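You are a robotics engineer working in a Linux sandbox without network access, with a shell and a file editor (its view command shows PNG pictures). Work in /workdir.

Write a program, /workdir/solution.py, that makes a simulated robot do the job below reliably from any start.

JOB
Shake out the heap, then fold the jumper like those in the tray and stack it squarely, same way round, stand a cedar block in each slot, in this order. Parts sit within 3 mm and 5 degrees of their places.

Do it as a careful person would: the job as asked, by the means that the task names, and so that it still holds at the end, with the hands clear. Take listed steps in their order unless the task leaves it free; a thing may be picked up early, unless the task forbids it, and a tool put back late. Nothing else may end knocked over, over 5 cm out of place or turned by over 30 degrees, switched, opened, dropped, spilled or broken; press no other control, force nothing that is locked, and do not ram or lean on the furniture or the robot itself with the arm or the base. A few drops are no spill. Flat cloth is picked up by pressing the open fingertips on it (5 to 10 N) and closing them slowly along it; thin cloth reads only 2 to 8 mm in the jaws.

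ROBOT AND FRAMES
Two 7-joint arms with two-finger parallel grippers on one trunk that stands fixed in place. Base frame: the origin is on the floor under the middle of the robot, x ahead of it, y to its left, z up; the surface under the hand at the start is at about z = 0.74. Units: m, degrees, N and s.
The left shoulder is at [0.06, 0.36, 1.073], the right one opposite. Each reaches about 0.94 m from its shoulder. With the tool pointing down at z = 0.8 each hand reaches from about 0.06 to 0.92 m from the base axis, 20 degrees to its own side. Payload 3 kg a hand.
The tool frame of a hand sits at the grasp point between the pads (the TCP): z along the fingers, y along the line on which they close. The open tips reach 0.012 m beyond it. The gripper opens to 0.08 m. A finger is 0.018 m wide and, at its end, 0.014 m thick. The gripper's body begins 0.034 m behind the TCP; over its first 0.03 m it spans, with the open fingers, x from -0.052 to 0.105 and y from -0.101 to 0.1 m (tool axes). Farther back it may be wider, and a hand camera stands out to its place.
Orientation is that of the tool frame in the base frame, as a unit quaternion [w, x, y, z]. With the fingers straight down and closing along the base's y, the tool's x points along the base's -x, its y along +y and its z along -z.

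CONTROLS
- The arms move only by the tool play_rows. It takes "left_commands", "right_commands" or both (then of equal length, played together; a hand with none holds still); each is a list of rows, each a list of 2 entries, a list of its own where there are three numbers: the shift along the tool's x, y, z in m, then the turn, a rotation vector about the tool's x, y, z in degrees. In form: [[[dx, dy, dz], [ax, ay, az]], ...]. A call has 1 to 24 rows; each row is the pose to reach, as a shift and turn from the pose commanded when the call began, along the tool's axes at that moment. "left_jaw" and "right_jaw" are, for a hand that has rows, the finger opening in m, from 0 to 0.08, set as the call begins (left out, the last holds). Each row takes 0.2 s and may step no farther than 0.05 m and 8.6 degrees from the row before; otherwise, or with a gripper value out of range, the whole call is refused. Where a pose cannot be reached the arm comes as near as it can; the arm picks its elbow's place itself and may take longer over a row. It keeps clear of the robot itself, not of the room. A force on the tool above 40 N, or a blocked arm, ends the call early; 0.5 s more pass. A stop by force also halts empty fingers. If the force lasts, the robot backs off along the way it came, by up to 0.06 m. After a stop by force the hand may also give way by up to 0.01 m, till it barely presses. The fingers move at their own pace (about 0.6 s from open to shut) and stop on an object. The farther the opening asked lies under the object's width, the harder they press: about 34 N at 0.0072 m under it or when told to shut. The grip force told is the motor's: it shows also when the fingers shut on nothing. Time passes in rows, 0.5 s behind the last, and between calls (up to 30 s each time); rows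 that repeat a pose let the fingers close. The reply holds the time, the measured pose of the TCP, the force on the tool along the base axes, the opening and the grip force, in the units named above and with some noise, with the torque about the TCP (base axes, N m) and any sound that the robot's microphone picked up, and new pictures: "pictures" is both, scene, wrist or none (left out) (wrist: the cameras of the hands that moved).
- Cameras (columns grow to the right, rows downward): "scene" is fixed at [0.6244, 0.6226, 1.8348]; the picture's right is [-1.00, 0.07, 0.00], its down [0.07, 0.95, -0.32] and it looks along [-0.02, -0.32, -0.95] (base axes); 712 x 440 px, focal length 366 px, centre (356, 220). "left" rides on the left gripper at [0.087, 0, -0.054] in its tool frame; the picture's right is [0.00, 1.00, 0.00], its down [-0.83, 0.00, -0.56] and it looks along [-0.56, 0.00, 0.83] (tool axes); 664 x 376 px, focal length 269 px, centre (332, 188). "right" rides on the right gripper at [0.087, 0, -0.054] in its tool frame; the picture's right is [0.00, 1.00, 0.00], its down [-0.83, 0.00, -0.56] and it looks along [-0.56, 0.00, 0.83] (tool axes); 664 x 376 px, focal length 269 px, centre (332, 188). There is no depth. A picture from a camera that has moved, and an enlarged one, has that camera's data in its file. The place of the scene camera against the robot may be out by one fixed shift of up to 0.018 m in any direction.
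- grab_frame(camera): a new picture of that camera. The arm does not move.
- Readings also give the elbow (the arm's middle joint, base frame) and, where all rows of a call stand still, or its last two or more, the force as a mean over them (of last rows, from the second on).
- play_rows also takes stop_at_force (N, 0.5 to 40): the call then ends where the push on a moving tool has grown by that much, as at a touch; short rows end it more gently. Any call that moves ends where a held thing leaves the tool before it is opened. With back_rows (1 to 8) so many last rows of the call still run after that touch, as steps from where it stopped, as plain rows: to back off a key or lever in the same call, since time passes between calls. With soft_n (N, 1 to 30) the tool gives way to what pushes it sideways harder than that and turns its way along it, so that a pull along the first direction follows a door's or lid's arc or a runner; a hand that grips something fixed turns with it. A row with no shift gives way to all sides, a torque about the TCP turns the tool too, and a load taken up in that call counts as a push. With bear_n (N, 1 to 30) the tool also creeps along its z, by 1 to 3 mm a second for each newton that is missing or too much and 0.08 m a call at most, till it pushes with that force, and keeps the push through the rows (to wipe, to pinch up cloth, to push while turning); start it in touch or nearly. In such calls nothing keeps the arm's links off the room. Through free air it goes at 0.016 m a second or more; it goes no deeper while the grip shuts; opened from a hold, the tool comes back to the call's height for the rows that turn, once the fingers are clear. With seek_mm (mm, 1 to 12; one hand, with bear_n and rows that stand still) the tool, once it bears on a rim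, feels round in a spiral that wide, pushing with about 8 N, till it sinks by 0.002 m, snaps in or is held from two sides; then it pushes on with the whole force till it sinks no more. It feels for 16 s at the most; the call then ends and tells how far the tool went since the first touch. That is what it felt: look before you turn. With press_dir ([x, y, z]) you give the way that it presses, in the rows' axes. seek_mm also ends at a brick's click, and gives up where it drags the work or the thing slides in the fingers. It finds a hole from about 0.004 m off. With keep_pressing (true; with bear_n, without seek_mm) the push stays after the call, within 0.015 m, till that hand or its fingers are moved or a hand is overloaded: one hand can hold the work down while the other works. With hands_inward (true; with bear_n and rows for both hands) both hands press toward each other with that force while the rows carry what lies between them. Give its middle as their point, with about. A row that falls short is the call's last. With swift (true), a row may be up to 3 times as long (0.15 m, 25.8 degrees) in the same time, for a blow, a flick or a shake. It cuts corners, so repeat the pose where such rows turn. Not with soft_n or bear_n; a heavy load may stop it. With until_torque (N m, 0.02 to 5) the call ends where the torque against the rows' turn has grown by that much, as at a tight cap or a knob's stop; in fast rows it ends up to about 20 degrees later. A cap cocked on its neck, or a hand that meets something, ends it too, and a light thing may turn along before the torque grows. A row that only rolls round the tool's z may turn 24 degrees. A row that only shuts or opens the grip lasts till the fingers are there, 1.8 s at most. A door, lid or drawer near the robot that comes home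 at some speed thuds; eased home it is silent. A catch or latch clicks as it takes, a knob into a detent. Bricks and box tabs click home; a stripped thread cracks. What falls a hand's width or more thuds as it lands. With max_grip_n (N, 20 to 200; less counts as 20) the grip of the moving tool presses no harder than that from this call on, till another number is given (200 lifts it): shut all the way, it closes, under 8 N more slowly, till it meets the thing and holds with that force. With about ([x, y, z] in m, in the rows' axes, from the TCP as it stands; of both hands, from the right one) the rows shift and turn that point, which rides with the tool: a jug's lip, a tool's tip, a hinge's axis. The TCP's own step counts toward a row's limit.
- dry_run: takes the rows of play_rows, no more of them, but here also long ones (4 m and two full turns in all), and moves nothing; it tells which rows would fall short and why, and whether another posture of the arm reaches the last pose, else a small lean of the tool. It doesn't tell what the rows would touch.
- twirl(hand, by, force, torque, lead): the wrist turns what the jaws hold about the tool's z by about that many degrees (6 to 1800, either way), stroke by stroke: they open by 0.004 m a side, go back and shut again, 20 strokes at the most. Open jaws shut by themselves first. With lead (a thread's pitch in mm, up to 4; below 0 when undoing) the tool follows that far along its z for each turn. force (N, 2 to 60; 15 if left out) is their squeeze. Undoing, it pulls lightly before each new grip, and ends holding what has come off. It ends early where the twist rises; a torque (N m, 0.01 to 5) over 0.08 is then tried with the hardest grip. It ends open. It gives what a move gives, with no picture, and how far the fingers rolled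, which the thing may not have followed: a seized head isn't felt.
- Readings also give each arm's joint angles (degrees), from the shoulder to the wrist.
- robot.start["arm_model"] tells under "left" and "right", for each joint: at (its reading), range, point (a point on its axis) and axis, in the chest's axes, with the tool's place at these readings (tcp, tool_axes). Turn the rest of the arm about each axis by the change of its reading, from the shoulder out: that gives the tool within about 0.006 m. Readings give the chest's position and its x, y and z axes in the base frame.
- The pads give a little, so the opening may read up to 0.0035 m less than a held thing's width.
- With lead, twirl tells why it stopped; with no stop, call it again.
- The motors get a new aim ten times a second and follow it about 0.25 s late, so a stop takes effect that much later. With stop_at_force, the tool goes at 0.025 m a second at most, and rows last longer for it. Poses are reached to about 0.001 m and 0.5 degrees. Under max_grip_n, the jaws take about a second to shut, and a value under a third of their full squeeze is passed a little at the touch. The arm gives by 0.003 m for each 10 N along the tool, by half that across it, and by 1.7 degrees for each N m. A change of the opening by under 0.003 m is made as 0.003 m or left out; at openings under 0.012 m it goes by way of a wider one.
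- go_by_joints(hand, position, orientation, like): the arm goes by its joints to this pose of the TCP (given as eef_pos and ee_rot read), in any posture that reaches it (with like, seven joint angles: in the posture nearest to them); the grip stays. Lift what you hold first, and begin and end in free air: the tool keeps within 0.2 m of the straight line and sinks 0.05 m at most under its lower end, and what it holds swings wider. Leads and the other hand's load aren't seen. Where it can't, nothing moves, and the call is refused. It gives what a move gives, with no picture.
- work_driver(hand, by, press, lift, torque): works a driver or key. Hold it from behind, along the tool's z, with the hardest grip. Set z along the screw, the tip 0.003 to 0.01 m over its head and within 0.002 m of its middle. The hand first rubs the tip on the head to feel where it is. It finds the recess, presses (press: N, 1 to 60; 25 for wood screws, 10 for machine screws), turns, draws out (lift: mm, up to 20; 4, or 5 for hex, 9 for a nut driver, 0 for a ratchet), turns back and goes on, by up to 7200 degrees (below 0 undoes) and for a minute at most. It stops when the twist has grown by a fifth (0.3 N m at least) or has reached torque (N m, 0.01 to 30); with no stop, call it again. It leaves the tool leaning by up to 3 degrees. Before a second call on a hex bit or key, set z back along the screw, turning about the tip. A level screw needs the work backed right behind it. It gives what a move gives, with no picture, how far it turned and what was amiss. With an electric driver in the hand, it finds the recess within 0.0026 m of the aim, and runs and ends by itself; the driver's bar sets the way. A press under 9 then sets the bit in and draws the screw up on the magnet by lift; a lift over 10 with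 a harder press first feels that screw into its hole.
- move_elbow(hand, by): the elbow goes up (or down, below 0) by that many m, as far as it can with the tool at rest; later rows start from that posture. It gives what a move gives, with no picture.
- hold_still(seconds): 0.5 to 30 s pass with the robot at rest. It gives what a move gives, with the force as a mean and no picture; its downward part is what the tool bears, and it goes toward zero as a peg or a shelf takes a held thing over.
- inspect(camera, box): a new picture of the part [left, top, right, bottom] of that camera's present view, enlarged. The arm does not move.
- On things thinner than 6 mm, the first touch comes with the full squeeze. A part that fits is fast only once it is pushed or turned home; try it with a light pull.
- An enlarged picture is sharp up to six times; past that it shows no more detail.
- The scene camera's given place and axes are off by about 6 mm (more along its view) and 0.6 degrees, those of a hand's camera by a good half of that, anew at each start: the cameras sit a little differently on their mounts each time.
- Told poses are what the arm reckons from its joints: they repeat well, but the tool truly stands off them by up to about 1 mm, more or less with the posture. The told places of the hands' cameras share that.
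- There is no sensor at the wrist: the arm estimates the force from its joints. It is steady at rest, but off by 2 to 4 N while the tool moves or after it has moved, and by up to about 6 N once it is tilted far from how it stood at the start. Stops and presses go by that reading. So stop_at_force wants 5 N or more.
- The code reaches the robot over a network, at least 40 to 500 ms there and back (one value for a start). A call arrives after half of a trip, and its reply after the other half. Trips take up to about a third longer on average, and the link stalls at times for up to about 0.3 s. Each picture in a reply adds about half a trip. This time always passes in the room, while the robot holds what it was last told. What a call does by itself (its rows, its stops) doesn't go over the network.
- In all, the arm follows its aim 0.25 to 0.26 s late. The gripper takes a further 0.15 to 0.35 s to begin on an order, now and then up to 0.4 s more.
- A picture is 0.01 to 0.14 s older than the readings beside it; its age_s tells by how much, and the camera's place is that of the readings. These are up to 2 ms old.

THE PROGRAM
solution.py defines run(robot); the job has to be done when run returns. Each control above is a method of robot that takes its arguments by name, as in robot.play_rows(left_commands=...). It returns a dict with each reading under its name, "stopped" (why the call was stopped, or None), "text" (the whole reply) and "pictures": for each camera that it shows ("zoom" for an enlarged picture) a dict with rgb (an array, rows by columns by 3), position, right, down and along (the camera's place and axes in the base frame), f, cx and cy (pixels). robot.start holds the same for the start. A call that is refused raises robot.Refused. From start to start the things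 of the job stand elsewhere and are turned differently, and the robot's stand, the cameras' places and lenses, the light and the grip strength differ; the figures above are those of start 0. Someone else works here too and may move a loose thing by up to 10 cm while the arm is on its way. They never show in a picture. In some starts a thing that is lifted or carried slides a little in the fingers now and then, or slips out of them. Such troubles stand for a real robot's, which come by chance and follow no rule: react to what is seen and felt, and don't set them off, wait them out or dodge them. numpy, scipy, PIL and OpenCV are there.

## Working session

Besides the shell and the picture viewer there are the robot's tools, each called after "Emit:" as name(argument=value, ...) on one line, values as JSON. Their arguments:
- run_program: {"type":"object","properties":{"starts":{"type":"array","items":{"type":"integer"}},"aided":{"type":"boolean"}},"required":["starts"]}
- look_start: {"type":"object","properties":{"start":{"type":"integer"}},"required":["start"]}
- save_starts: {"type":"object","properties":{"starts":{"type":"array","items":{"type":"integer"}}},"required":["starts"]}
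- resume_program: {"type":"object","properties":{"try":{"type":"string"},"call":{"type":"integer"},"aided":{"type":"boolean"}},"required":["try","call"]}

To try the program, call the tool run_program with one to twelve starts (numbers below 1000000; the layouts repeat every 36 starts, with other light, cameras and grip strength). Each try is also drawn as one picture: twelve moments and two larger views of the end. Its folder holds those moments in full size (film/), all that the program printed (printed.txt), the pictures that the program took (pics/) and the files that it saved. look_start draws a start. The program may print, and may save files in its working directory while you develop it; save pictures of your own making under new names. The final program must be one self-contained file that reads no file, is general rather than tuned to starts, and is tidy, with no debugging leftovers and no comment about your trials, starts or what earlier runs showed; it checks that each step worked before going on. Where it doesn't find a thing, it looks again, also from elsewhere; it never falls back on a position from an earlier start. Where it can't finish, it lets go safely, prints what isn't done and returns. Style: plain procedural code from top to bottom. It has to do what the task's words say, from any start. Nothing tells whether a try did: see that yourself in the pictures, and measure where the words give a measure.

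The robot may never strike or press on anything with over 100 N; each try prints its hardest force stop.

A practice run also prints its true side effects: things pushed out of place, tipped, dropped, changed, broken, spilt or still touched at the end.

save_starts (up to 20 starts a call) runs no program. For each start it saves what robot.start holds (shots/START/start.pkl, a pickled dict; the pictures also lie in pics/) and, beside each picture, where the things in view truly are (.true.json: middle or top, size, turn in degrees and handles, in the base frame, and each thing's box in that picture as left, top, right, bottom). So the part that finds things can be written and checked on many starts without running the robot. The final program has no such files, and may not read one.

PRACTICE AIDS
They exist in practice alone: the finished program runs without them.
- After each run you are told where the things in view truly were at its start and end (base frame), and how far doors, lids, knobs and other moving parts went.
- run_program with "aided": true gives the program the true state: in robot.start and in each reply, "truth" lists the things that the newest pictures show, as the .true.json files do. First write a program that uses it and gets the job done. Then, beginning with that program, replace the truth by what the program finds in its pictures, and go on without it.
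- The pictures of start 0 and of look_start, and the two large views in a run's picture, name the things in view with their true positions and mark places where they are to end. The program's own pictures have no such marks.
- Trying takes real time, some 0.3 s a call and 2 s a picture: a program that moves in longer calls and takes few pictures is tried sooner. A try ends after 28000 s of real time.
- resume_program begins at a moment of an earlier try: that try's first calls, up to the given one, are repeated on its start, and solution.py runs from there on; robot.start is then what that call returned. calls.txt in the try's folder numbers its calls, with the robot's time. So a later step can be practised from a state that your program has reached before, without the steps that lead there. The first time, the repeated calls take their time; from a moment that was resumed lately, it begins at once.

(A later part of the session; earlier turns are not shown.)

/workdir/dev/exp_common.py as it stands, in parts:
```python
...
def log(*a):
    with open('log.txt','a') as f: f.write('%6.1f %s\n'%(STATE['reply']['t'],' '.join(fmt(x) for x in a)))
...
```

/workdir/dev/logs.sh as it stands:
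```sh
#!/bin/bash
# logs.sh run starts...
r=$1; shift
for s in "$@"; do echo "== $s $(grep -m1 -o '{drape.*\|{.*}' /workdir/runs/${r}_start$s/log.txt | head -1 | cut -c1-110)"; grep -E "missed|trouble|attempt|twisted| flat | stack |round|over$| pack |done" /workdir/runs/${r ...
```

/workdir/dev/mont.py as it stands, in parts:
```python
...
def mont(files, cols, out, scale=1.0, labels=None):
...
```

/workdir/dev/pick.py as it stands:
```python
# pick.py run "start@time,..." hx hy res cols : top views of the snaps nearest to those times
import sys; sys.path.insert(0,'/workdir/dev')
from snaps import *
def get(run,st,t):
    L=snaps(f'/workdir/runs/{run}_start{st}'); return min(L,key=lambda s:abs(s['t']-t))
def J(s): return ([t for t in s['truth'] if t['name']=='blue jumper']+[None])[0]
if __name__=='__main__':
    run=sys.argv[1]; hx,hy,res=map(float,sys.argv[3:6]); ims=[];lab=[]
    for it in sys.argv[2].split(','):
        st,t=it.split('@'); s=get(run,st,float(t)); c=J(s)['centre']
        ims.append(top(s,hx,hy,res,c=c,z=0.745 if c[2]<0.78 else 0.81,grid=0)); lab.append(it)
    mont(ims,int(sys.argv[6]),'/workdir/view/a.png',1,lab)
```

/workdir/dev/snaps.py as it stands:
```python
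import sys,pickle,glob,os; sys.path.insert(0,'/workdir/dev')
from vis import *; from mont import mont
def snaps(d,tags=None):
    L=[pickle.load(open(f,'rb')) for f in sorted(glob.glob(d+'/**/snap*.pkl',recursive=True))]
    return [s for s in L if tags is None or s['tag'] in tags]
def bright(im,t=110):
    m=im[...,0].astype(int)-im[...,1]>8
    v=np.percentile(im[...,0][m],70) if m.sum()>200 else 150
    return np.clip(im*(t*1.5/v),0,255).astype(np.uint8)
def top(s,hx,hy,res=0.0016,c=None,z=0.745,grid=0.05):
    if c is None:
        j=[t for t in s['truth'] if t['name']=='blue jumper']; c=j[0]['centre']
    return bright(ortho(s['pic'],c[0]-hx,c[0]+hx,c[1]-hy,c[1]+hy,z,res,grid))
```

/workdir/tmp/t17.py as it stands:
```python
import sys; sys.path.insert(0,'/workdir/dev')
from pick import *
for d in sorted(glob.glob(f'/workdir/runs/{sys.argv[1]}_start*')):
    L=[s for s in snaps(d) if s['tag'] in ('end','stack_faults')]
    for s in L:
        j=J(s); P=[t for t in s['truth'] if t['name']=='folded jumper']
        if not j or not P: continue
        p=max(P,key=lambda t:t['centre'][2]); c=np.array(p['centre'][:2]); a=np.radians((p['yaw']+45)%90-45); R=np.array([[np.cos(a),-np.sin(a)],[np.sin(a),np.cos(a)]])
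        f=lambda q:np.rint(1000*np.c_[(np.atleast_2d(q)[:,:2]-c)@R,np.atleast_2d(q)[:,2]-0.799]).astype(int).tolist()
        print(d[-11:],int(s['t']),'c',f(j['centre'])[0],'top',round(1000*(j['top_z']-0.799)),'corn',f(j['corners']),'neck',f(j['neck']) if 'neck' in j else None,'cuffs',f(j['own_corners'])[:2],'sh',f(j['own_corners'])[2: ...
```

Emit:
run_program(starts=[39,40,42,43,48,55,59,54,56,61,67,69], aided=true)

```text
start 39: the program ran to its end; ended at 992 s after 456 calls; force stops 0; side effects: none; picture: runs/017_start39/film.png
truly, at the start (base frame, m): blue jumper middle [0.766, 0.387, 0.766], its own corners (two of the hem, then the upper outer ends) [[0.75, 0.295, 0.742], [0.703, 0.499, 0.744], [0.768, 0.441, 0.744], [0.82, 0.383, 0.741]], the middle of its top edge [0.704, 0.379, 0.742], 19% lying open; cedar block middle [0.648, -0.33, 0.773], turned -48.0 degrees; cedar block middle [0.724, -0.316, 0.773], turned -90.0 degrees; cedar block middle [0.66, -0.384, 0.773], turned -90.0 degrees; cedar block middle [0.703, -0.379, 0.773], turned 23.0 degrees; folded jumper middle [0.406, -0.358, 0.786], turned -89.0 degrees; folded jumper middle [0.403, -0.359, 0.761], turned -91.0 degrees; woollens tray middle [0.432, -0.36, 0.755], turned -90.0 degrees; cedar block board middle [0.692, -0.35, 0.746], turned -90.0 degrees
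truly, at the end (base frame, m): blue jumper middle [0.377, -0.353, 0.814], its own corners (two of the hem, then the upper outer ends) [[0.45, -0.361, 0.817], [0.437, -0.366, 0.812], [0.42, -0.38, 0.804], [0.425, -0.329, 0.808]], the middle of its top edge [0.474, -0.356, 0.808], 22% lying open; cedar block middle [0.568, -0.386, 0.773], turned -90.0 degrees; cedar block middle [0.568, -0.44, 0.773], turned -90.0 degrees; cedar block middle [0.568, -0.333, 0.773], turned -89.0 degrees; cedar block middle [0.568, -0.279, 0.773], turned 90.0 degrees; folded jumper middle [0.406, -0.358, 0.786], turned -89.0 degrees; folded jumper middle [0.403, -0.359, 0.761], turned -91.0 degrees; woollens tray middle [0.432, -0.36, 0.755], turned -90.0 degrees

start 40: the program ran to its end; ended at 461 s after 188 calls; force stops 1, the hardest at 40 N; side effects: none; picture: runs/017_start40/film.png
truly, at the start (base frame, m): blue jumper middle [0.776, 0.318, 0.766], its own corners (two of the hem, then the upper outer ends) [[0.793, 0.227, 0.742], [0.678, 0.402, 0.744], [0.759, 0.369, 0.744], [0.828, 0.333, 0.741]], the middle of its top edge [0.72, 0.289, 0.742], 18% lying open; cedar block middle [0.705, -0.368, 0.773], turned -81.0 degrees; cedar block middle [0.768, -0.359, 0.773], turned -81.0 degrees; cedar block middle [0.715, -0.435, 0.773], turned -81.0 degrees; cedar block middle [0.779, -0.426, 0.773], turned -81.0 degrees; folded jumper middle [0.456, -0.408, 0.786], turned -89.0 degrees; folded jumper middle [0.453, -0.409, 0.761], turned -91.0 degrees; woollens tray middle [0.482, -0.41, 0.755], turned -90.0 degrees; cedar block board middle [0.742, -0.397, 0.746], turned -81.0 degrees
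truly, at the end (base frame, m): blue jumper middle [0.44, -0.408, 0.814], its own corners (two of the hem, then the upper outer ends) [[0.518, -0.384, 0.807], [0.507, -0.4, 0.816], [0.478, -0.447, 0.815], [0.467, -0.347, 0.815]], the middle of its top edge [0.53, -0.395, 0.806], 23% lying open; cedar block middle [0.618, -0.432, 0.773], turned 91.0 degrees; cedar block middle [0.62, -0.486, 0.773], turned 91.0 degrees; cedar block middle [0.617, -0.378, 0.773], turned 91.0 degrees; cedar block middle [0.616, -0.325, 0.773], turned 92.0 degrees; folded jumper middle [0.457, -0.407, 0.786], turned -88.0 degrees; folded jumper middle [0.453, -0.408, 0.761], turned -90.0 degrees; woollens tray middle [0.482, -0.408, 0.755], turned -89.0 degrees

start 42: the program ran to its end; ended at 386 s after 180 calls; force stops 1, the hardest at 40 N; side effects: none; picture: runs/017_start42/film.png
truly, at the start (base frame, m): blue jumper middle [0.741, 0.3, 0.766], its own corners (two of the hem, then the upper outer ends) [[0.733, 0.207, 0.742], [0.67, 0.407, 0.744], [0.739, 0.353, 0.744], [0.796, 0.3, 0.741]], the middle of its top edge [0.68, 0.288, 0.742], 19% lying open; cedar block middle [0.66, -0.416, 0.773], turned -90.0 degrees; cedar block middle [0.724, -0.416, 0.773], turned -90.0 degrees; cedar block middle [0.66, -0.484, 0.773], turned -90.0 degrees; cedar block middle [0.736, -0.488, 0.773], turned -54.0 degrees; folded jumper middle [0.406, -0.458, 0.786], turned -89.0 degrees; folded jumper middle [0.403, -0.459, 0.761], turned -91.0 degrees; woollens tray middle [0.432, -0.46, 0.755], turned -90.0 degrees; cedar block board middle [0.692, -0.45, 0.746], turned -90.0 degrees
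truly, at the end (base frame, m): blue jumper middle [0.382, -0.456, 0.814], its own corners (two of the hem, then the upper outer ends) [[0.465, -0.442, 0.804], [0.421, -0.46, 0.811], [0.435, -0.477, 0.808], [0.393, -0.392, 0.809]], the middle of its top edge [0.473, -0.443, 0.807], 22% lying open; cedar block middle [0.569, -0.54, 0.773], turned -90.0 degrees; cedar block middle [0.568, -0.486, 0.773], turned -90.0 degrees; cedar block middle [0.569, -0.378, 0.773], turned 90.0 degrees; cedar block middle [0.569, -0.432, 0.773], turned 91.0 degrees; folded jumper middle [0.406, -0.458, 0.786], turned -89.0 degrees; folded jumper middle [0.403, -0.459, 0.761], turned -91.0 degrees; woollens tray middle [0.432, -0.46, 0.755], turned -90.0 degrees

start 43: the program ran to its end; ended at 545 s after 259 calls; force stops 1, the hardest at 40 N; side effects: none; picture: runs/017_start43/film.png
truly, at the start (base frame, m): blue jumper middle [0.8, 0.309, 0.766], its own corners (two of the hem, then the upper outer ends) [[0.835, 0.223, 0.742], [0.688, 0.371, 0.744], [0.774, 0.355, 0.744], [0.848, 0.334, 0.741]], the middle of its top edge [0.751, 0.269, 0.742], 19% lying open; cedar block middle [0.71, -0.366, 0.773], turned -90.0 degrees; cedar block middle [0.774, -0.366, 0.773], turned -90.0 degrees; cedar block middle [0.693, -0.423, 0.773], turned 105.0 degrees; cedar block middle [0.74, -0.435, 0.773], turned -112.0 degrees; folded jumper middle [0.456, -0.408, 0.786], turned -89.0 degrees; folded jumper middle [0.453, -0.409, 0.761], turned -91.0 degrees; woollens tray middle [0.482, -0.41, 0.755], turned -90.0 degrees; cedar block board middle [0.742, -0.4, 0.746], turned -90.0 degrees
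truly, at the end (base frame, m): blue jumper middle [0.43, -0.413, 0.814], its own corners (two of the hem, then the upper outer ends) [[0.506, -0.444, 0.81], [0.515, -0.419, 0.81], [0.495, -0.45, 0.81], [0.443, -0.353, 0.814]], the middle of its top edge [0.525, -0.4, 0.808], 22% lying open; cedar block middle [0.619, -0.328, 0.773], turned -88.0 degrees; cedar block middle [0.619, -0.436, 0.773], turned -89.0 degrees; cedar block middle [0.619, -0.382, 0.773], turned -88.0 degrees; cedar block middle [0.619, -0.489, 0.773], turned -89.0 degrees; folded jumper middle [0.456, -0.408, 0.786], turned -89.0 degrees; folded jumper middle [0.453, -0.409, 0.761], turned -91.0 degrees; woollens tray middle [0.483, -0.409, 0.755], turned -90.0 degrees

start 48: the program ran to its end; ended at 616 s after 246 calls; force stops 0; side effects: none; picture: runs/017_start48/film.png
truly, at the start (base frame, m): blue jumper middle [0.766, 0.439, 0.766], its own corners (two of the hem, then the upper outer ends) [[0.76, 0.346, 0.742], [0.691, 0.543, 0.744], [0.762, 0.492, 0.744], [0.82, 0.44, 0.741]], the middle of its top edge [0.705, 0.424, 0.742], 19% lying open; cedar block middle [0.66, -0.266, 0.773], turned -90.0 degrees; cedar block middle [0.72, -0.295, 0.773], turned 75.0 degrees; cedar block middle [0.66, -0.334, 0.773], turned -90.0 degrees; cedar block middle [0.703, -0.348, 0.773], turned 13.0 degrees; folded jumper middle [0.406, -0.308, 0.786], turned -89.0 degrees; folded jumper middle [0.403, -0.309, 0.761], turned -91.0 degrees; woollens tray middle [0.432, -0.31, 0.755], turned -90.0 degrees; cedar block board middle [0.692, -0.3, 0.746], turned -90.0 degrees
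truly, at the end (base frame, m): blue jumper middle [0.379, -0.312, 0.813], its own corners (two of the hem, then the upper outer ends) [[0.439, -0.32, 0.805], [0.47, -0.311, 0.809], [0.431, -0.354, 0.803], [0.425, -0.253, 0.812]], the middle of its top edge [0.48, -0.317, 0.805], 22% lying open; cedar block middle [0.568, -0.336, 0.773], turned -90.0 degrees; cedar block middle [0.568, -0.228, 0.773], turned 90.0 degrees; cedar block middle [0.568, -0.39, 0.773], turned -89.0 degrees; cedar block middle [0.568, -0.282, 0.773], turned 91.0 degrees; folded jumper middle [0.406, -0.308, 0.786], turned -89.0 degrees; folded jumper middle [0.403, -0.309, 0.761], turned -91.0 degrees; woollens tray middle [0.432, -0.31, 0.755], turned -90.0 degrees

start 55: the program ran to its end; ended at 970 s after 446 calls; force stops 0; side effects: none; picture: runs/017_start55/film.png
truly, at the start (base frame, m): blue jumper middle [0.789, 0.419, 0.766], its own corners (two of the hem, then the upper outer ends) [[0.807, 0.328, 0.742], [0.691, 0.502, 0.744], [0.772, 0.47, 0.744], [0.841, 0.434, 0.741]], the middle of its top edge [0.733, 0.39, 0.742], 19% lying open; cedar block middle [0.71, -0.266, 0.773], turned -90.0 degrees; cedar block middle [0.774, -0.266, 0.773], turned -90.0 degrees; cedar block middle [0.71, -0.334, 0.773], turned -90.0 degrees; cedar block middle [0.758, -0.334, 0.773], turned 135.0 degrees
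truly, at the end (base frame, m): blue jumper middle [0.601, 0.158, 0.752], its own corners (two of the hem, then the upper outer ends) [[0.747, 0.172, 0.755], [0.71, 0.156, 0.745], [0.475, 0.271, 0.75], [0.561, 0.126, 0.77]], the middle of its top edge [0.413, 0.133, 0.749], 41% lying open; cedar block middle [0.71, -0.266, 0.773], turned -90.0 degrees; cedar block middle [0.774, -0.266, 0.773], turned -90.0 degrees; cedar block middle [0.71, -0.334, 0.773], turned -90.0 degrees; cedar block middle [0.758, -0.334, 0.773], turned 135.0 degrees; folded jumper middle [0.456, -0.308, 0.786], turned -89.0 degrees; folded jumper middle [0.453, -0.309, 0.761], turned -91.0 degrees; woollens tray middle [0.482, -0.31, 0.755], turned -90.0 degrees
Not done: folding and stacking the jumper, standing the blocks; the sides are not folded in neatly.

start 59: the program ran to its end; ended at 961 s after 383 calls; force stops 0; side effects: none; picture: runs/017_start59/film.png
truly, at the start (base frame, m): blue jumper middle [0.834, 0.387, 0.766], its own corners (two of the hem, then the upper outer ends) [[0.822, 0.295, 0.742], [0.767, 0.496, 0.744], [0.834, 0.441, 0.744], [0.888, 0.385, 0.741]], the middle of its top edge [0.772, 0.377, 0.742], 19% lying open; cedar block middle [0.71, -0.316, 0.773], turned -90.0 degrees; cedar block middle [0.78, -0.311, 0.773], turned -40.0 degrees; cedar block middle [0.71, -0.384, 0.773], turned -90.0 degrees; cedar block middle [0.774, -0.384, 0.773], turned -90.0 degrees; folded jumper middle [0.456, -0.358, 0.786], turned -89.0 degrees; folded jumper middle [0.453, -0.359, 0.761], turned -91.0 degrees; woollens tray middle [0.482, -0.36, 0.755], turned -90.0 degrees; cedar block board middle [0.742, -0.35, 0.746], turned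 -90.0 degrees
truly, at the end (base frame, m): blue jumper middle [0.416, -0.36, 0.814], its own corners (two of the hem, then the upper outer ends) [[0.464, -0.393, 0.806], [0.45, -0.331, 0.814], [0.486, -0.404, 0.803], [0.448, -0.296, 0.809]], the middle of its top edge [0.523, -0.349, 0.802], 23% lying open; cedar block middle [0.621, -0.331, 0.773], turned -89.0 degrees; cedar block middle [0.62, -0.277, 0.773], turned 92.0 degrees; cedar block middle [0.622, -0.386, 0.773], turned -88.0 degrees; cedar block middle [0.623, -0.44, 0.773], turned -88.0 degrees; folded jumper middle [0.46, -0.36, 0.786], turned -88.0 degrees; folded jumper middle [0.456, -0.362, 0.761], turned -90.0 degrees; woollens tray middle [0.485, -0.362, 0.755], turned -89.0 degrees
Not done neatly: the jumper is stacked, but its collar does not show in the middle.

start 54: the program ran to its end; ended at 916 s after 386 calls; force stops 1, the hardest at 40 N; side effects: none; picture: runs/017_start54/film.png
truly, at the start (base frame, m): blue jumper middle [0.769, 0.168, 0.766], its own corners (two of the hem, then the upper outer ends) [[0.764, 0.075, 0.742], [0.694, 0.272, 0.744], [0.765, 0.221, 0.744], [0.823, 0.17, 0.741]], the middle of its top edge [0.708, 0.153, 0.742], 18% lying open; cedar block middle [0.66, -0.516, 0.773], turned -90.0 degrees; cedar block middle [0.724, -0.516, 0.773], turned -90.0 degrees; cedar block middle [0.676, -0.583, 0.773], turned -7.0 degrees; cedar block middle [0.724, -0.584, 0.773], turned -90.0 degrees; folded jumper middle [0.406, -0.558, 0.786], turned -89.0 degrees; folded jumper middle [0.403, -0.559, 0.761], turned -91.0 degrees; woollens tray middle [0.432, -0.56, 0.755], turned -90.0 degrees; cedar block board middle [0.692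, -0.55, 0.746], turned -90.0 degrees
truly, at the end (base frame, m): blue jumper middle [0.598, -0.034, 0.75], its own corners (two of the hem, then the upper outer ends) [[0.733, -0.044, 0.746], [0.73, -0.02, 0.749], [0.516, -0.13, 0.749], [0.489, 0.04, 0.768]], the middle of its top edge [0.406, -0.047, 0.742], 44% lying open; cedar block middle [0.66, -0.516, 0.773], turned -90.0 degrees; cedar block middle [0.724, -0.516, 0.773], turned -90.0 degrees; cedar block middle [0.676, -0.583, 0.773], turned -7.0 degrees; cedar block middle [0.724, -0.584, 0.773], turned -90.0 degrees; folded jumper middle [0.41, -0.561, 0.786], turned -88.0 degrees; folded jumper middle [0.407, -0.562, 0.761], turned -90.0 degrees; woollens tray middle [0.437, -0.562, 0.755], turned -89.0 degrees
Not done: folding and stacking the jumper, standing the blocks; stopped in row 3 (left hand): the arm was blocked (arm near the other arm).

start 56: the program ran to its end; ended at 944 s after 410 calls; force stops 0; side effects: none; picture: runs/017_start56/film.png
truly, at the start (base frame, m): blue jumper middle [0.728, 0.233, 0.766], its own corners (two of the hem, then the upper outer ends) [[0.764, 0.147, 0.742], [0.615, 0.294, 0.744], [0.701, 0.279, 0.744], [0.776, 0.258, 0.741]], the middle of its top edge [0.68, 0.193, 0.742], 19% lying open; cedar block middle [0.61, -0.416, 0.773], turned -90.0 degrees; cedar block middle [0.674, -0.416, 0.773], turned -90.0 degrees; cedar block middle [0.61, -0.484, 0.773], turned -90.0 degrees; cedar block middle [0.652, -0.49, 0.773], turned 107.0 degrees; folded jumper middle [0.356, -0.458, 0.786], turned -89.0 degrees; folded jumper middle [0.353, -0.459, 0.761], turned -91.0 degrees; woollens tray middle [0.382, -0.46, 0.755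], turned -90.0 degrees; cedar block board middle [0.642, -0.45, 0.746], turned -90.0 degrees
truly, at the end (base frame, m): blue jumper middle [0.348, -0.453, 0.813], its own corners (two of the hem, then the upper outer ends) [[0.44, -0.469, 0.806], [0.442, -0.457, 0.813], [0.388, -0.504, 0.804], [0.34, -0.376, 0.812]], the middle of its top edge [0.435, -0.435, 0.818], 23% lying open; cedar block middle [0.521, -0.48, 0.773], turned -88.0 degrees; cedar block middle [0.523, -0.535, 0.773], turned -88.0 degrees; cedar block middle [0.518, -0.373, 0.773], turned 93.0 degrees; cedar block middle [0.52, -0.426, 0.773], turned -87.0 degrees; folded jumper middle [0.359, -0.457, 0.786], turned -88.0 degrees; folded jumper middle [0.355, -0.458, 0.761], turned -89.0 degrees; woollens tray middle [0.384, -0.458, 0.755], turned -88.0 degrees; cedar block board middle [0.642, -0.45, 0.746], turned -90.0 degrees

start 61: the program ran to its end; ended at 993 s after 365 calls; force stops 0; side effects: none; picture: runs/017_start61/film.png
truly, at the start (base frame, m): blue jumper middle [0.734, 0.403, 0.766], its own corners (two of the hem, then the upper outer ends) [[0.737, 0.31, 0.742], [0.651, 0.501, 0.744], [0.726, 0.456, 0.744], [0.788, 0.409, 0.741]], the middle of its top edge [0.675, 0.383, 0.742], 19% lying open; cedar block middle [0.652, -0.267, 0.773], turned -87.0 degrees; cedar block middle [0.716, -0.263, 0.773], turned -87.0 degrees; cedar block middle [0.656, -0.335, 0.773], turned -87.0 degrees; cedar block middle [0.703, -0.341, 0.773], turned -86.0 degrees; folded jumper middle [0.406, -0.308, 0.786], turned -89.0 degrees; woollens tray middle [0.432, -0.31, 0.755], turned -90.0 degrees; folded jumper middle [0.403, -0.309, 0.761], turned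 -91.0 degrees; cedar block board middle [0.686, -0.299, 0.746], turned -87.0 degrees
truly, at the end (base frame, m): blue jumper middle [0.387, -0.307, 0.813], its own corners (two of the hem, then the upper outer ends) [[0.476, -0.274, 0.809], [0.472, -0.314, 0.81], [0.428, -0.354, 0.809], [0.409, -0.246, 0.81]], the middle of its top edge [0.476, -0.308, 0.817], 23% lying open; cedar block middle [0.569, -0.226, 0.773], turned -89.0 degrees; cedar block middle [0.571, -0.388, 0.773], turned -89.0 degrees; cedar block middle [0.57, -0.334, 0.773], turned -89.0 degrees; cedar block middle [0.57, -0.281, 0.773], turned -88.0 degrees; folded jumper middle [0.408, -0.307, 0.786], turned -89.0 degrees; folded jumper middle [0.405, -0.309, 0.761], turned -90.0 degrees; woollens tray middle [0.434, -0.308, 0.755], turned -90.0 degrees

start 67: the program ran to its end; ended at 821 s after 372 calls; force stops 0; side effects: none; picture: runs/017_start67/film.png
truly, at the start (base frame, m): blue jumper middle [0.739, 0.347, 0.767], its own corners (two of the hem, then the upper outer ends) [[0.713, 0.258, 0.742], [0.689, 0.466, 0.744], [0.747, 0.4, 0.744], [0.792, 0.337, 0.741]], the middle of its top edge [0.676, 0.347, 0.742], 19% lying open; cedar block middle [0.66, -0.366, 0.773], turned -90.0 degrees; cedar block middle [0.724, -0.366, 0.773], turned -90.0 degrees; cedar block middle [0.66, -0.434, 0.773], turned -90.0 degrees; cedar block middle [0.724, -0.434, 0.773], turned -90.0 degrees; folded jumper middle [0.406, -0.408, 0.786], turned -89.0 degrees; woollens tray middle [0.432, -0.41, 0.755], turned -90.0 degrees; folded jumper middle [0.403, -0.409, 0.761], turned -91.0 degrees; cedar block board middle [0.692, -0.4, 0.746], turned -90.0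 degrees
truly, at the end (base frame, m): blue jumper middle [0.38, -0.415, 0.814], its own corners (two of the hem, then the upper outer ends) [[0.452, -0.429, 0.809], [0.441, -0.451, 0.809], [0.383, -0.503, 0.809], [0.392, -0.323, 0.815]], the middle of its top edge [0.479, -0.413, 0.804], 24% lying open; cedar block middle [0.568, -0.384, 0.773], turned -90.0 degrees; cedar block middle [0.568, -0.491, 0.773], turned -90.0 degrees; cedar block middle [0.567, -0.437, 0.773], turned -89.0 degrees; cedar block middle [0.568, -0.33, 0.773], turned -90.0 degrees; folded jumper middle [0.406, -0.408, 0.786], turned -89.0 degrees; folded jumper middle [0.403, -0.409, 0.761], turned -91.0 degrees; woollens tray middle [0.432, -0.41, 0.755], turned -90.0 degrees
Not done neatly: the jumper is stacked, but it reaches over the pile's edge.

start 69: the program ran to its end; ended at 469 s after 213 calls; force stops 1, the hardest at 40 N; side effects: none; picture: runs/017_start69/film.png
truly, at the start (base frame, m): blue jumper middle [0.696, 0.497, 0.766], its own corners (two of the hem, then the upper outer ends) [[0.718, 0.407, 0.742], [0.594, 0.575, 0.744], [0.677, 0.547, 0.744], [0.747, 0.515, 0.741]], the middle of its top edge [0.642, 0.466, 0.742], 19% lying open; cedar block middle [0.662, -0.211, 0.773], turned -93.0 degrees; cedar block middle [0.717, -0.235, 0.773], turned 3.0 degrees; cedar block middle [0.658, -0.279, 0.773], turned -93.0 degrees; cedar block middle [0.722, -0.282, 0.773], turned -93.0 degrees; cedar block board middle [0.692, -0.246, 0.746], turned -93.0 degrees; woollens tray middle [0.432, -0.26, 0.755], turned -90.0 degrees; folded jumper middle [0.406, -0.258, 0.786], turned -89.0 degrees; folded jumper middle [0.403, -0.259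, 0.761], turned -91.0 degrees
truly, at the end (base frame, m): blue jumper middle [0.394, -0.258, 0.814], its own corners (two of the hem, then the upper outer ends) [[0.493, -0.256, 0.806], [0.469, -0.271, 0.8], [0.435, -0.309, 0.806], [0.386, -0.168, 0.809]], the middle of its top edge [0.469, -0.251, 0.829], 24% lying open; cedar block middle [0.569, -0.287, 0.773], turned -90.0 degrees; cedar block middle [0.569, -0.234, 0.773], turned 90.0 degrees; cedar block middle [0.57, -0.342, 0.773], turned -90.0 degrees; cedar block middle [0.569, -0.18, 0.773], turned -90.0 degrees; folded jumper middle [0.408, -0.259, 0.786], turned -89.0 degrees; folded jumper middle [0.405, -0.261, 0.761], turned -91.0 degrees; woollens tray middle [0.434, -0.261, 0.755], turned -90.0 degrees
```

```bash
cd /workdir && dev/logs.sh 017 39 40 42 43 48 55 59 54 56 61 67 69 | cut -c1-140
```

```text
== 39 {}
  78.6 twisted False
 105.6 flat [0.4634, 0.1147, 5.7519] [0.005, -0.032] 5.6255 [0.0019, 0.0024] [0.0022, 0.0025] 
 224.1 pack [0.7151, 0.1402, 9.4623] [0.1687, 0.1858] 0.9229 
 271.4 stack 0.0698 0.0170 -0.0260 0.0131 [-0.0020, 0.0000, 0.0040, -0.0000] 
 271.4 round 0 [its collar does not show in the middle]
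 291.3 attempt find_jumper the jumper is not to be seen
 356.4 trouble stopped in row 9 (left hand): the held thing left the tool
 428.4 twisted False
 525.1 flat [0.4683, 0.16, 0.134] [0.027, -0.001] 2.5199 [0.0037, 0.0027] [0.0019, 0.0021] 
 583.3 twisted False
 684.1 flat [0.4593, 0.1548, 0.4416] [0.012, -0.005] -0.4825 [0.0021, 0.0017] [0.0016, 0.0013] 
 802.6 pack [0.7302, 0.151, 3.633] [0.1779, 0.1939] 0.9028 
 853.6 stack 0.0749 0.0100 0.0000 0.0110 [-0.0040, 0.0000, 0.0080, -0.0000] 
 853.6 round 1 []
 991.7 done
== 40 {}
  80.2 twisted False
 107.7 flat [0.4573, 0.099, 3.6899] [-0.02, -0.021] 3.4358 [0.0034, 0.0027] [0.0031, 0.0031] 
 229.3 pack [0.7133, 0.1142, 0.0] [0.178, 0.2] 0.9306 
 276.2 stack 0.0414 0.0070 -0.0070 0.0107 [-0.0020, -0.0040, -0.0020, 0.0120] 
 276.2 round 0 []
 461.4 done
== 42 {}
  84.4 twisted False
 112.3 flat [0.4174, 0.0725, -0.1737] [-0.001, -0.017] 2.9473 [0.0013, 0.0018] [0.0036, 0.0025] 
 212.0 pack [0.6833, 0.0649, 0.0] [0.18, 0.188] 0.9424 
 267.0 stack 0.0231 0.0130 -0.0110 0.0089 [-0.0040, -0.0040, 0.0020, 0.0020] 
 267.0 round 0 []
 385.5 done
== 43 {}
  79.0 twisted True
 187.1 flat [0.4991, 0.2103, -12.9985] [0.016, 0.014] -2.2360 [0.0016, 0.0011] [0.0026, 0.0017] 
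 324.8 pack [0.7539, 0.1497, -11.3099] [0.1756, 0.1907] 0.8633 
 373.7 stack 0.0139 0.0200 -0.0080 0.0160 [-0.0036, -0.0031, 0.0066, 0.0076] 
 373.7 round 0 []
 466.0 trouble stopped in row 3 (right hand): the held thing left the tool
 544.8 done
== 48 {}
  86.7 trouble the jumper does not lie doubled at its armpits
 161.0 twisted False
 284.6 flat [0.4313, 0.1484, 1.5868] [0.005, 0.003] -0.7795 [0.001, 0.0014] [0.0009, 0.0021] 
 426.7 pack [0.7035, 0.1586, 6.9112] [0.1838, 0.1929] 0.9015 
 484.7 stack 0.0256 0.0090 -0.0010 0.0153 [-0.0020, -0.0040, 0.0060, 0.0120] 
 484.7 round 0 []
 615.3 done
== 55 {}
  79.2 trouble the jumper does not lie doubled at its armpits
 105.2 trouble the cloth has slipped from the fingers
 175.1 twisted False
 274.7 flat [0.5019, 0.2029, -2.635] [0.001, 0.0] 5.4951 [0.0043, 0.001] [0.0034, 0.0017] 
 403.3 pack [0.768, 0.1893, -0.0] [0.174, 0.208] 0.8928 
 452.0 stack -0.0030 -0.0310 -0.0350 0.0162 [-0.0040, -0.0020, 0.0020, 0.0160] 
 452.0 round 0 [its collar does not show in the middle]
 471.4 attempt find_jumper the jumper is not to be seen
 539.7 trouble the jumper is not to be seen
 619.5 twisted False
 705.4 trouble the cloth has slipped from the fingers
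 772.0 twisted False
 871.6 flat [0.4145, 0.1869, -6.2241] [0.014, 0.034] -9.9155 [0.0034, 0.001] [0.0022, 0.0009] 
 961.6 round trouble the sides are not folded in neatly
 961.6 round 1 the sides are not folded in neatly
 970.1 done
== 59 {}
  84.1 twisted False
 115.3 flat [0.5004, 0.142, 3.1281] [0.017, -0.03] 5.3517 [0.0014, 0.0025] [0.0018, 0.0013] 
 251.8 pack [0.7876, 0.1556, 6.4588] [0.1848, 0.2165] 0.8401 
 307.2 stack 0.0491 0.0160 -0.0110 0.0123 [-0.0035, 0.0087, 0.0165, 0.0203] 
 307.2 round 0 [it reaches over the pile's edge]
 330.6 attempt find_jumper the jumper is not to be seen
 407.5 trouble the left hand holds no cuff
 490.6 twisted False
 609.4 flat [0.4637, 0.1848, 1.44] [0.011, -0.023] 4.1881 [0.0013, 0.0023] [0.0017, 0.0015] 
 749.8 pack [0.76, 0.1931, 9.4623] [0.1943, 0.1953] 0.8546 
 803.3 stack 0.0127 -0.0310 -0.0280 0.0153 [-0.0020, -0.0020, 0.0180, 0.0120] 
 803.3 round 1 [its collar does not show in the middle]
 960.9 done
== 54 {}
  86.8 twisted True
 205.0 flat [0.4454, -0.0016, -1.1148] [0.01, -0.008] 2.1162 [0.0031, 0.0043] [0.0018, 0.0021] 
 329.6 attempt move stopped in row 2 (right hand): the arm was blocked (forearm on the other arm)
 362.4 pack [0.6694, -0.0055, 0.0] [0.222, 0.18] 0.9753 
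 410.7 stack -0.0063 0.0120 -0.0060 0.0332 [0.0072, -0.0028, 0.0189, 0.0229] 
 410.7 round 0 [its collar does not show in the middle, it is not smooth, it reaches over the pile's edge]
 431.3 attempt find_jumper the jumper is not to be seen
 516.0 missed take_end
 553.3 trouble the jumper is not to be seen
 633.1 twisted False
 744.5 flat [0.4097, -0.0374, 1.3748] [0.008, -0.007] -0.0000 [0.0021, 0.0039] [0.0013, 0.0022] 
 892.8 round trouble stopped in row 3 (left hand): the arm was blocked (arm near the other arm)
 892.8 round 1 stopped in row 3 (left hand): the arm was blocked (arm near the other arm)
 899.7 attempt park an arm cannot follow its way
 916.0 done
== 56 {}
  84.0 twisted True
 192.4 flat [0.4382, 0.0865, -0.4505] [-0.007, -0.004] 0.4887 [0.0016, 0.0009] [0.0022, 0.0015] 
 301.5 pack [0.7054, 0.0774, 1.8183] [0.1732, 0.1969] 0.9175 
 353.7 stack 0.0522 0.0100 -0.0200 0.0130 [0.0040, 0.0040, -0.0020, 0.0040] 
 353.7 round 0 [its collar does not show in the middle]
 372.4 attempt find_jumper the jumper is not to be seen
 446.3 trouble the jumper is not to be seen
 519.2 twisted False
 623.5 flat [0.4336, 0.0963, -1.5817] [-0.014, -0.014] 1.3291 [0.0014, 0.0008] [0.0012, 0.0009] 
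 737.9 pack [0.6981, 0.0879, 1.8476] [0.17, 0.194] 0.9517 
 789.6 stack 0.0150 0.0080 -0.0190 0.0150 [-0.0017, 0.0073, -0.0013, 0.0041] 
 789.6 round 1 []
 944.1 done
== 61 {}
  85.4 twisted False
 118.8 flat [0.4286, 0.1666, -0.5066] [-0.007, -0.016] 4.2073 [0.0009, 0.0019] [0.0013, 0.0022] 
 257.2 pack [0.6902, 0.1633, -1.9415] [0.1753, 0.1975] 0.9494 
 311.0 stack 0.0077 0.0180 0.0060 0.0181 [-0.0020, 0.0040, 0.0020, -0.0020] 
 311.0 round 0 [its collar does not show in the middle]
 334.3 attempt find_jumper the jumper is not to be seen
 415.3 trouble the left hand holds no cuff
 508.4 twisted False
 632.2 flat [0.4092, 0.1428, 4.0376] [-0.003, -0.014] 1.7098 [0.0012, 0.0014] [0.0015, 0.0015] 
 765.2 pack [0.6623, 0.1598, 0.6437] [0.1756, 0.1954] 0.9369 
 822.0 stack 0.0550 0.0160 0.0060 0.0145 [-0.0020, -0.0060, 0.0040, 0.0080] 
 822.0 round 1 []
 992.9 done
== 67 {}
  75.1 twisted False
 102.8 flat [0.4198, 0.107, 0.6547] [-0.017, -0.014] 1.8664 [0.0008, 0.0012] [0.0027, 0.0017] 
 217.1 pack [0.6878, 0.1024, 5.1173] [0.1781, 0.1975] 0.9270 
 269.2 stack 0.0232 0.0190 -0.0040 0.0150 [-0.0040, 0.0000, 0.0080, 0.0200] 
 269.2 round 0 [it reaches over the pile's edge]
 287.9 attempt find_jumper the jumper is not to be seen
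 357.9 trouble the left hand holds no cuff
 431.0 twisted False
 534.4 flat [0.4536, 0.1416, 2.2351] [-0.001, -0.025] 5.4403 [0.0008, 0.0019] [0.0021, 0.002] 
 661.8 pack [0.7157, 0.1599, 2.2026] [0.1759, 0.2173] 0.8545 
 712.4 stack 0.0609 0.0110 -0.0010 0.0167 [0.0004, 0.0010, -0.0015, 0.0251] 
 712.4 round 1 [it reaches over the pile's edge]
 820.8 done
== 69 {}
  83.1 twisted False
 110.8 flat [0.476, 0.1413, 5.4625] [0.011, -0.029] 5.0684 [0.0018, 0.0017] [0.002, 0.0011] 
 189.6 missed fold_flap
 200.6 missed fold_flap
 286.0 pack [0.7445, 0.1594, 9.4623] [0.1759, 0.2042] 0.8397 
 335.2 stack 0.0485 0.0240 -0.0110 0.0104 [-0.0040, 0.0060, 0.0120, 0.0100] 
 335.2 round 0 []
 468.5 done
```

```bash
cd /workdir && python3 tmp/t17.py 017; cat tmp/t21.py tmp/t10.py; python3 tmp/t21.py 5 017
```

```text
017_start39 264 c [-26, 6, 15] top 41 corn [[-95, 91, 31], [-92, -83, 15], [71, -87, 8], [83, 91, 1]] neck [[65, 22, 9]] cuffs [[67, 5, 6], [19, 29, 16]] sh [[33, -23, 10], [1, 73, 14]]
017_start39 846 c [-29, 6, 15] top 41 corn [[-90, 99, 19], [-96, -93, 11], [60, -77, 9], [71, 91, 1]] neck [[68, 1, 9]] cuffs [[44, -4, 18], [31, -9, 13]] sh [[14, -23, 5], [20, 29, 9]]
017_start40 268 c [-15, -2, 15] top 42 corn [[-88, 84, 22], [-73, -98, 15], [79, -105, 4], [86, 85, 6]] neck [[75, 8, 7]] cuffs [[63, 20, 8], [52, 4, 17]] sh [[20, -42, 16], [14, 58, 17]]
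017_start42 259 c [-24, 2, 15] top 41 corn [[-94, 77, 21], [-94, -85, 18], [67, -100, 9], [81, 84, 9]] neck [[67, 14, 8]] cuffs [[59, 15, 5], [15, -3, 12]] sh [[29, -20, 9], [-12, 66, 10]]
017_start43 366 c [-26, -5, 15] top 46 corn [[-91, -97, 9], [60, -89, 4], [83, 69, 2], [-92, 85, 22]] neck [[68, 7, 9]] cuffs [[49, -38, 11], [58, -13, 11]] sh [[38, -43, 11], [-12, 55, 15]]
017_start48 474 c [-27, -4, 14] top 40 corn [[-98, -92, 12], [59, -105, 3], [68, 81, 9], [-89, 90, 26]] neck [[74, -10, 6]] cuffs [[33, -13, 6], [64, -4, 10]] sh [[24, -46, 4], [20, 55, 13]]
017_start54 402 c [-16, -16, 19] top 57 corn [[-109, -68, 28], [55, -113, 11], [100, 77, -10], [-99, 77, 21]] neck [[19, -42, 8]] cuffs [[100, 77, -10], [71, -47, 7]] sh [[-56, -72, 1], [-74, 70, 1]]
017_start55 444 c [-23, -2, 15] top 46 corn [[-96, -87, 18], [56, -110, 0], [87, 82, 1], [-87, 87, 25]] neck [[57, 39, 7]] cuffs [[55, 2, 9], [40, -11, 8]] sh [[-27, 71, 13], [16, -93, 14]]
017_start56 346 c [-14, 11, 15] top 43 corn [[-90, -75, 22], [64, -99, 3], [97, 90, 3], [-82, 94, 21]] neck [[71, 23, 17]] cuffs [[99, 31, 17], [63, 2, 8]] sh [[21, -53, 5], [-9, 83, 20]]
017_start56 782 c [-8, 2, 14] top 42 corn [[-79, 86, 20], [-74, -91, 24], [88, -98, 11], [91, 101, 7]] neck [[79, 16, 19]] cuffs [[83, -17, 7], [85, -5, 14]] sh [[29, -51, 5], [-14, 79, 13]]
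017_start59 298 c [-35, 2, 13] top 41 corn [[-105, 92, 18], [-105, -101, 7], [41, -114, -13], [40, 91, 14]] neck [[77, 2, 2]] cuffs [[57, -32, 4], [22, 38, 11]] sh [[26, -44, 8], [-18, 98, 2]]
017_start59 794 c [-43, 1, 15] top 46 corn [[-111, -92, 16], [63, -81, 16], [60, 86, 7], [-97, 92, 17]] neck [[64, 9, 3]] cuffs [[4, -34, 7], [-9, 28, 15]] sh [[25, -45, 4], [-8, 63, 10]]
017_start61 301 c [-21, 2, 15] top 41 corn [[-88, 87, 14], [-92, -85, 16], [82, -82, 5], [82, 95, 9]] neck [[68, -2, 15]] cuffs [[83, -3, 4], [49, 24, 13]] sh [[-14, -73, 16], [-6, 77, 19]]
017_start61 812 c [-20, -2, 14] top 41 corn [[-90, 81, 22], [-90, -92, 20], [77, -102, 5], [84, 86, 7]] neck [[69, -5, 18]] cuffs [[71, 30, 10], [65, -11, 11]] sh [[20, -50, 10], [4, 59, 11]]
017_start67 262 c [-28, 1, 14] top 44 corn [[-100, -72, 22], [55, -113, 6], [85, 82, 7], [-81, 96, 15]] neck [[66, -2, 8]] cuffs [[50, 5, 5], [35, 12, 14]] sh [[11, -39, 8], [14, 56, 10]]
017_start67 705 c [-26, -7, 15] top 44 corn [[-87, -99, 19], [63, -119, 1], [80, 86, 9], [-84, 91, 27]] neck [[73, -6, 5]] cuffs [[46, -21, 10], [35, -44, 10]] sh [[-24, -95, 10], [-13, 85, 16]]
017_start69 327 c [-13, 0, 15] top 45 corn [[-105, -91, 11], [58, -102, 1], [89, 66, 8], [-88, 104, 9]] neck [[62, 6, 30]] cuffs [[85, 1, 7], [62, -14, 1]] sh [[27, -51, 8], [-19, 90, 10]]
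import sys; sys.path.insert(0,'/workdir/dev')
from pick import *
ims=[];lab=[]
for a in sys.argv[2:]:
  run=a.split(':')[0]
  ds=sorted(glob.glob(f'/workdir/runs/{run}_start*')) if ':' not in a else [f'/workdir/runs/{run}_start{s}' for s in a.split(':')[1].split(',')]
  for d in ds:
    for s in snaps(d,['stack_faults']):
        c=np.array(s['tray']); c=c[:2]+[-0.027,0]
        ims.append(top(s,0.125,0.125,0.00065,c=c,z=0.82,grid=0)); lab.append(d[14:]+' %d'%s['t'])
mont(ims,int(sys.argv[1]),'/workdir/view/a.png',1,lab)
import sys; sys.path.insert(0,'/workdir/dev')
from pick import *
import re
run=sys.argv[1]; cols=int(sys.argv[3]); ims=[];lab=[]
for st in sys.argv[2].split(','):
    L=snaps(f'/workdir/runs/{run}_start{st}')
    k=max(i for i,s in enumerate(L) if s['tag']=='shake_out')
    S=[L[k-1]]+[s for s in L[k+1:] if s['tag']=='see_jumper']
    c=np.array(J(S[0])['centre']); 
    S=S[:cols]
    for s in S:
        ims.append(top(s,0.23,0.2,0.0018,c=c,z=0.745,grid=0)); lab.append(f"{st} {s['t']:.0f}")
    for _ in range(cols-len(S)): ims.append(np.zeros((10,10,3),np.uint8)); lab.append('')
mont(ims,cols,'/workdir/view/a.png',1,lab)
```

View /workdir/view/a.png

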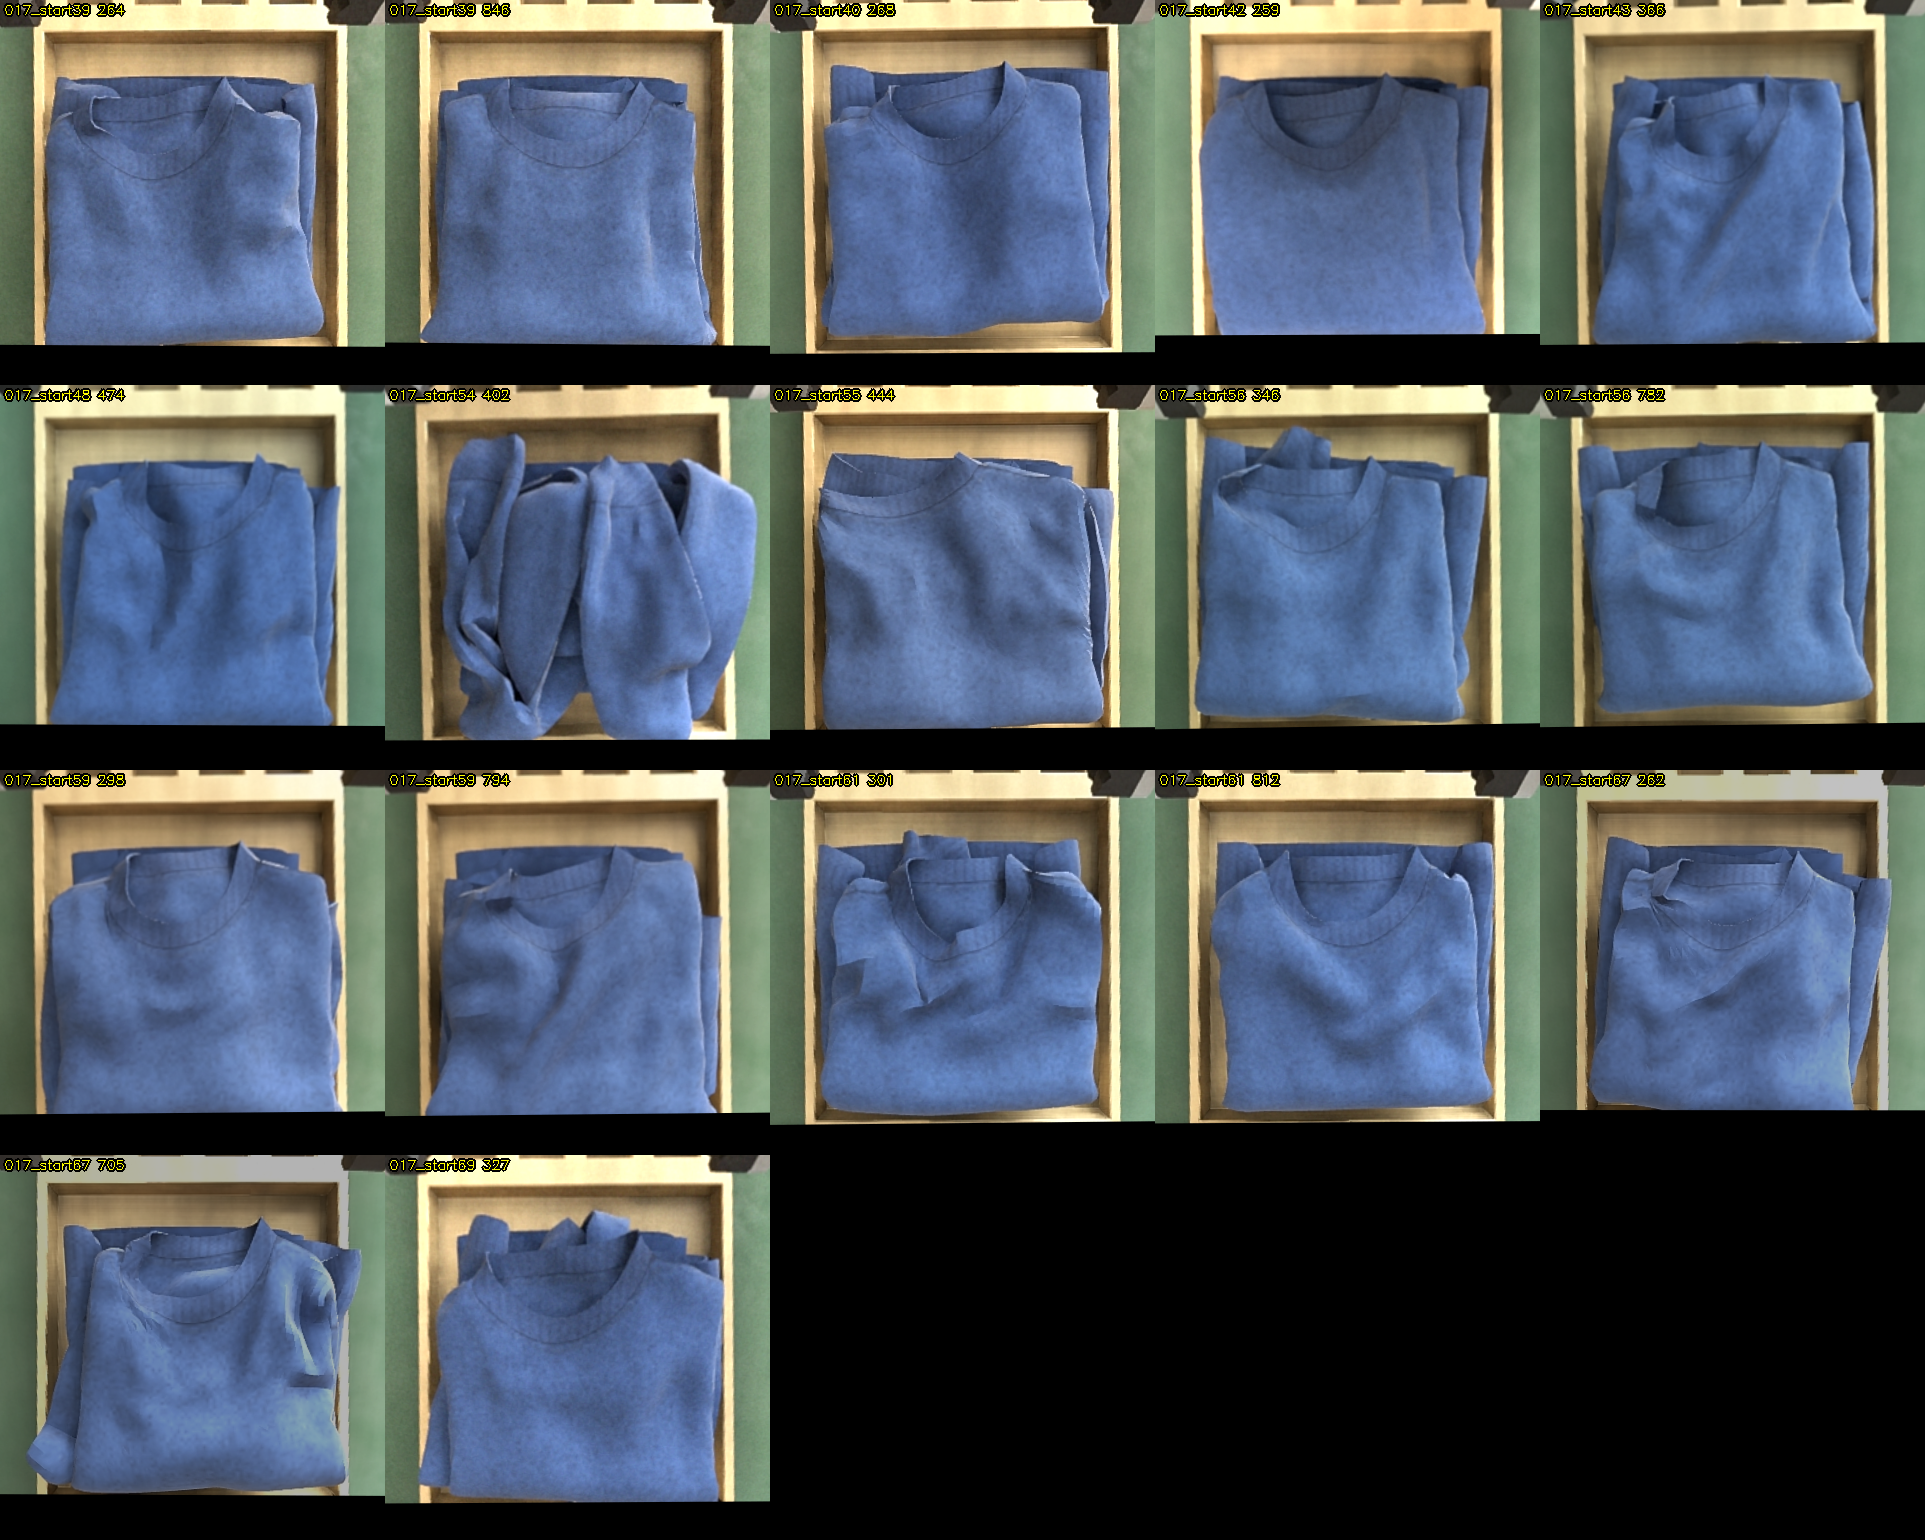

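```bash
cd /workdir && cat dev/pick.py && cat > tmp/t30.py <<'E'
# fold stages of every round: run starts cols
import sys; sys.path.insert(0,'/workdir/dev')
from pick import *
run=sys.argv[1]; cols=int(sys.argv[3]); ims=[];lab=[]
for st in sys.argv[2].split(','):
    rnd=None
    if ':' in st: st,rnd=st.split(':'); rnd=int(rnd)
    L=snaps(f'/workdir/runs/{run}_start{st}')
    txt=open(f'/workdir/runs/{run}_start{st}/log.txt').read().split('\n')
    T=[float(l.split()[0]) for l in txt if ' seam ' in l and float(l.split('[')[1].split(',')[0])<0.012]
    E=[float(l.split()[0]) for l in txt if ' pack ' in l or 'round trouble' in l]
    for r,t in enumerate(T):
        if rnd is not None and r!=rnd: continue
        e=min([x for x in E if x>t]+[1e9])
        k=max(i for i,s in enumerate(L) if s['tag']=='shake_out' and s['t']<t+1)
        S=[L[k-1]]+[s for s in L[k+1:] if s['tag']=='see_jumper' and s['t']<e+1]
        c=np.array(J(S[0])['centre'])
        if len(S)>cols: S=S[:cols-2]+S[-2:]
        for s in S:
            ims.append(top(s,0.23,0.2,0.0017,c=c,z=0.745,grid=0)); lab.append(f"{st} {s['t']:.0f}")
        for _ in range(cols-len(S)): ims.append(np.zeros((10,10,3),np.uint8)); lab.append('')
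mont(ims,cols,'/workdir/view/a.png',1,lab)
E
python3 tmp/t30.py 017 39:0,40,55:0,56:0,59:0,67:0 8
```

```text
# pick.py run "start@time,..." hx hy res cols : top views of the snaps nearest to those times
import sys; sys.path.insert(0,'/workdir/dev')
from snaps import *
def get(run,st,t):
    L=snaps(f'/workdir/runs/{run}_start{st}'); return min(L,key=lambda s:abs(s['t']-t))
def J(s): return ([t for t in s['truth'] if t['name']=='blue jumper']+[None])[0]
if __name__=='__main__':
    run=sys.argv[1]; hx,hy,res=map(float,sys.argv[3:6]); ims=[];lab=[]
    for it in sys.argv[2].split(','):
        st,t=it.split('@'); s=get(run,st,float(t)); c=J(s)['centre']
        ims.append(top(s,hx,hy,res,c=c,z=0.745 if c[2]<0.78 else 0.81,grid=0)); lab.append(it)
    mont(ims,int(sys.argv[6]),'/workdir/view/a.png',1,lab)
```

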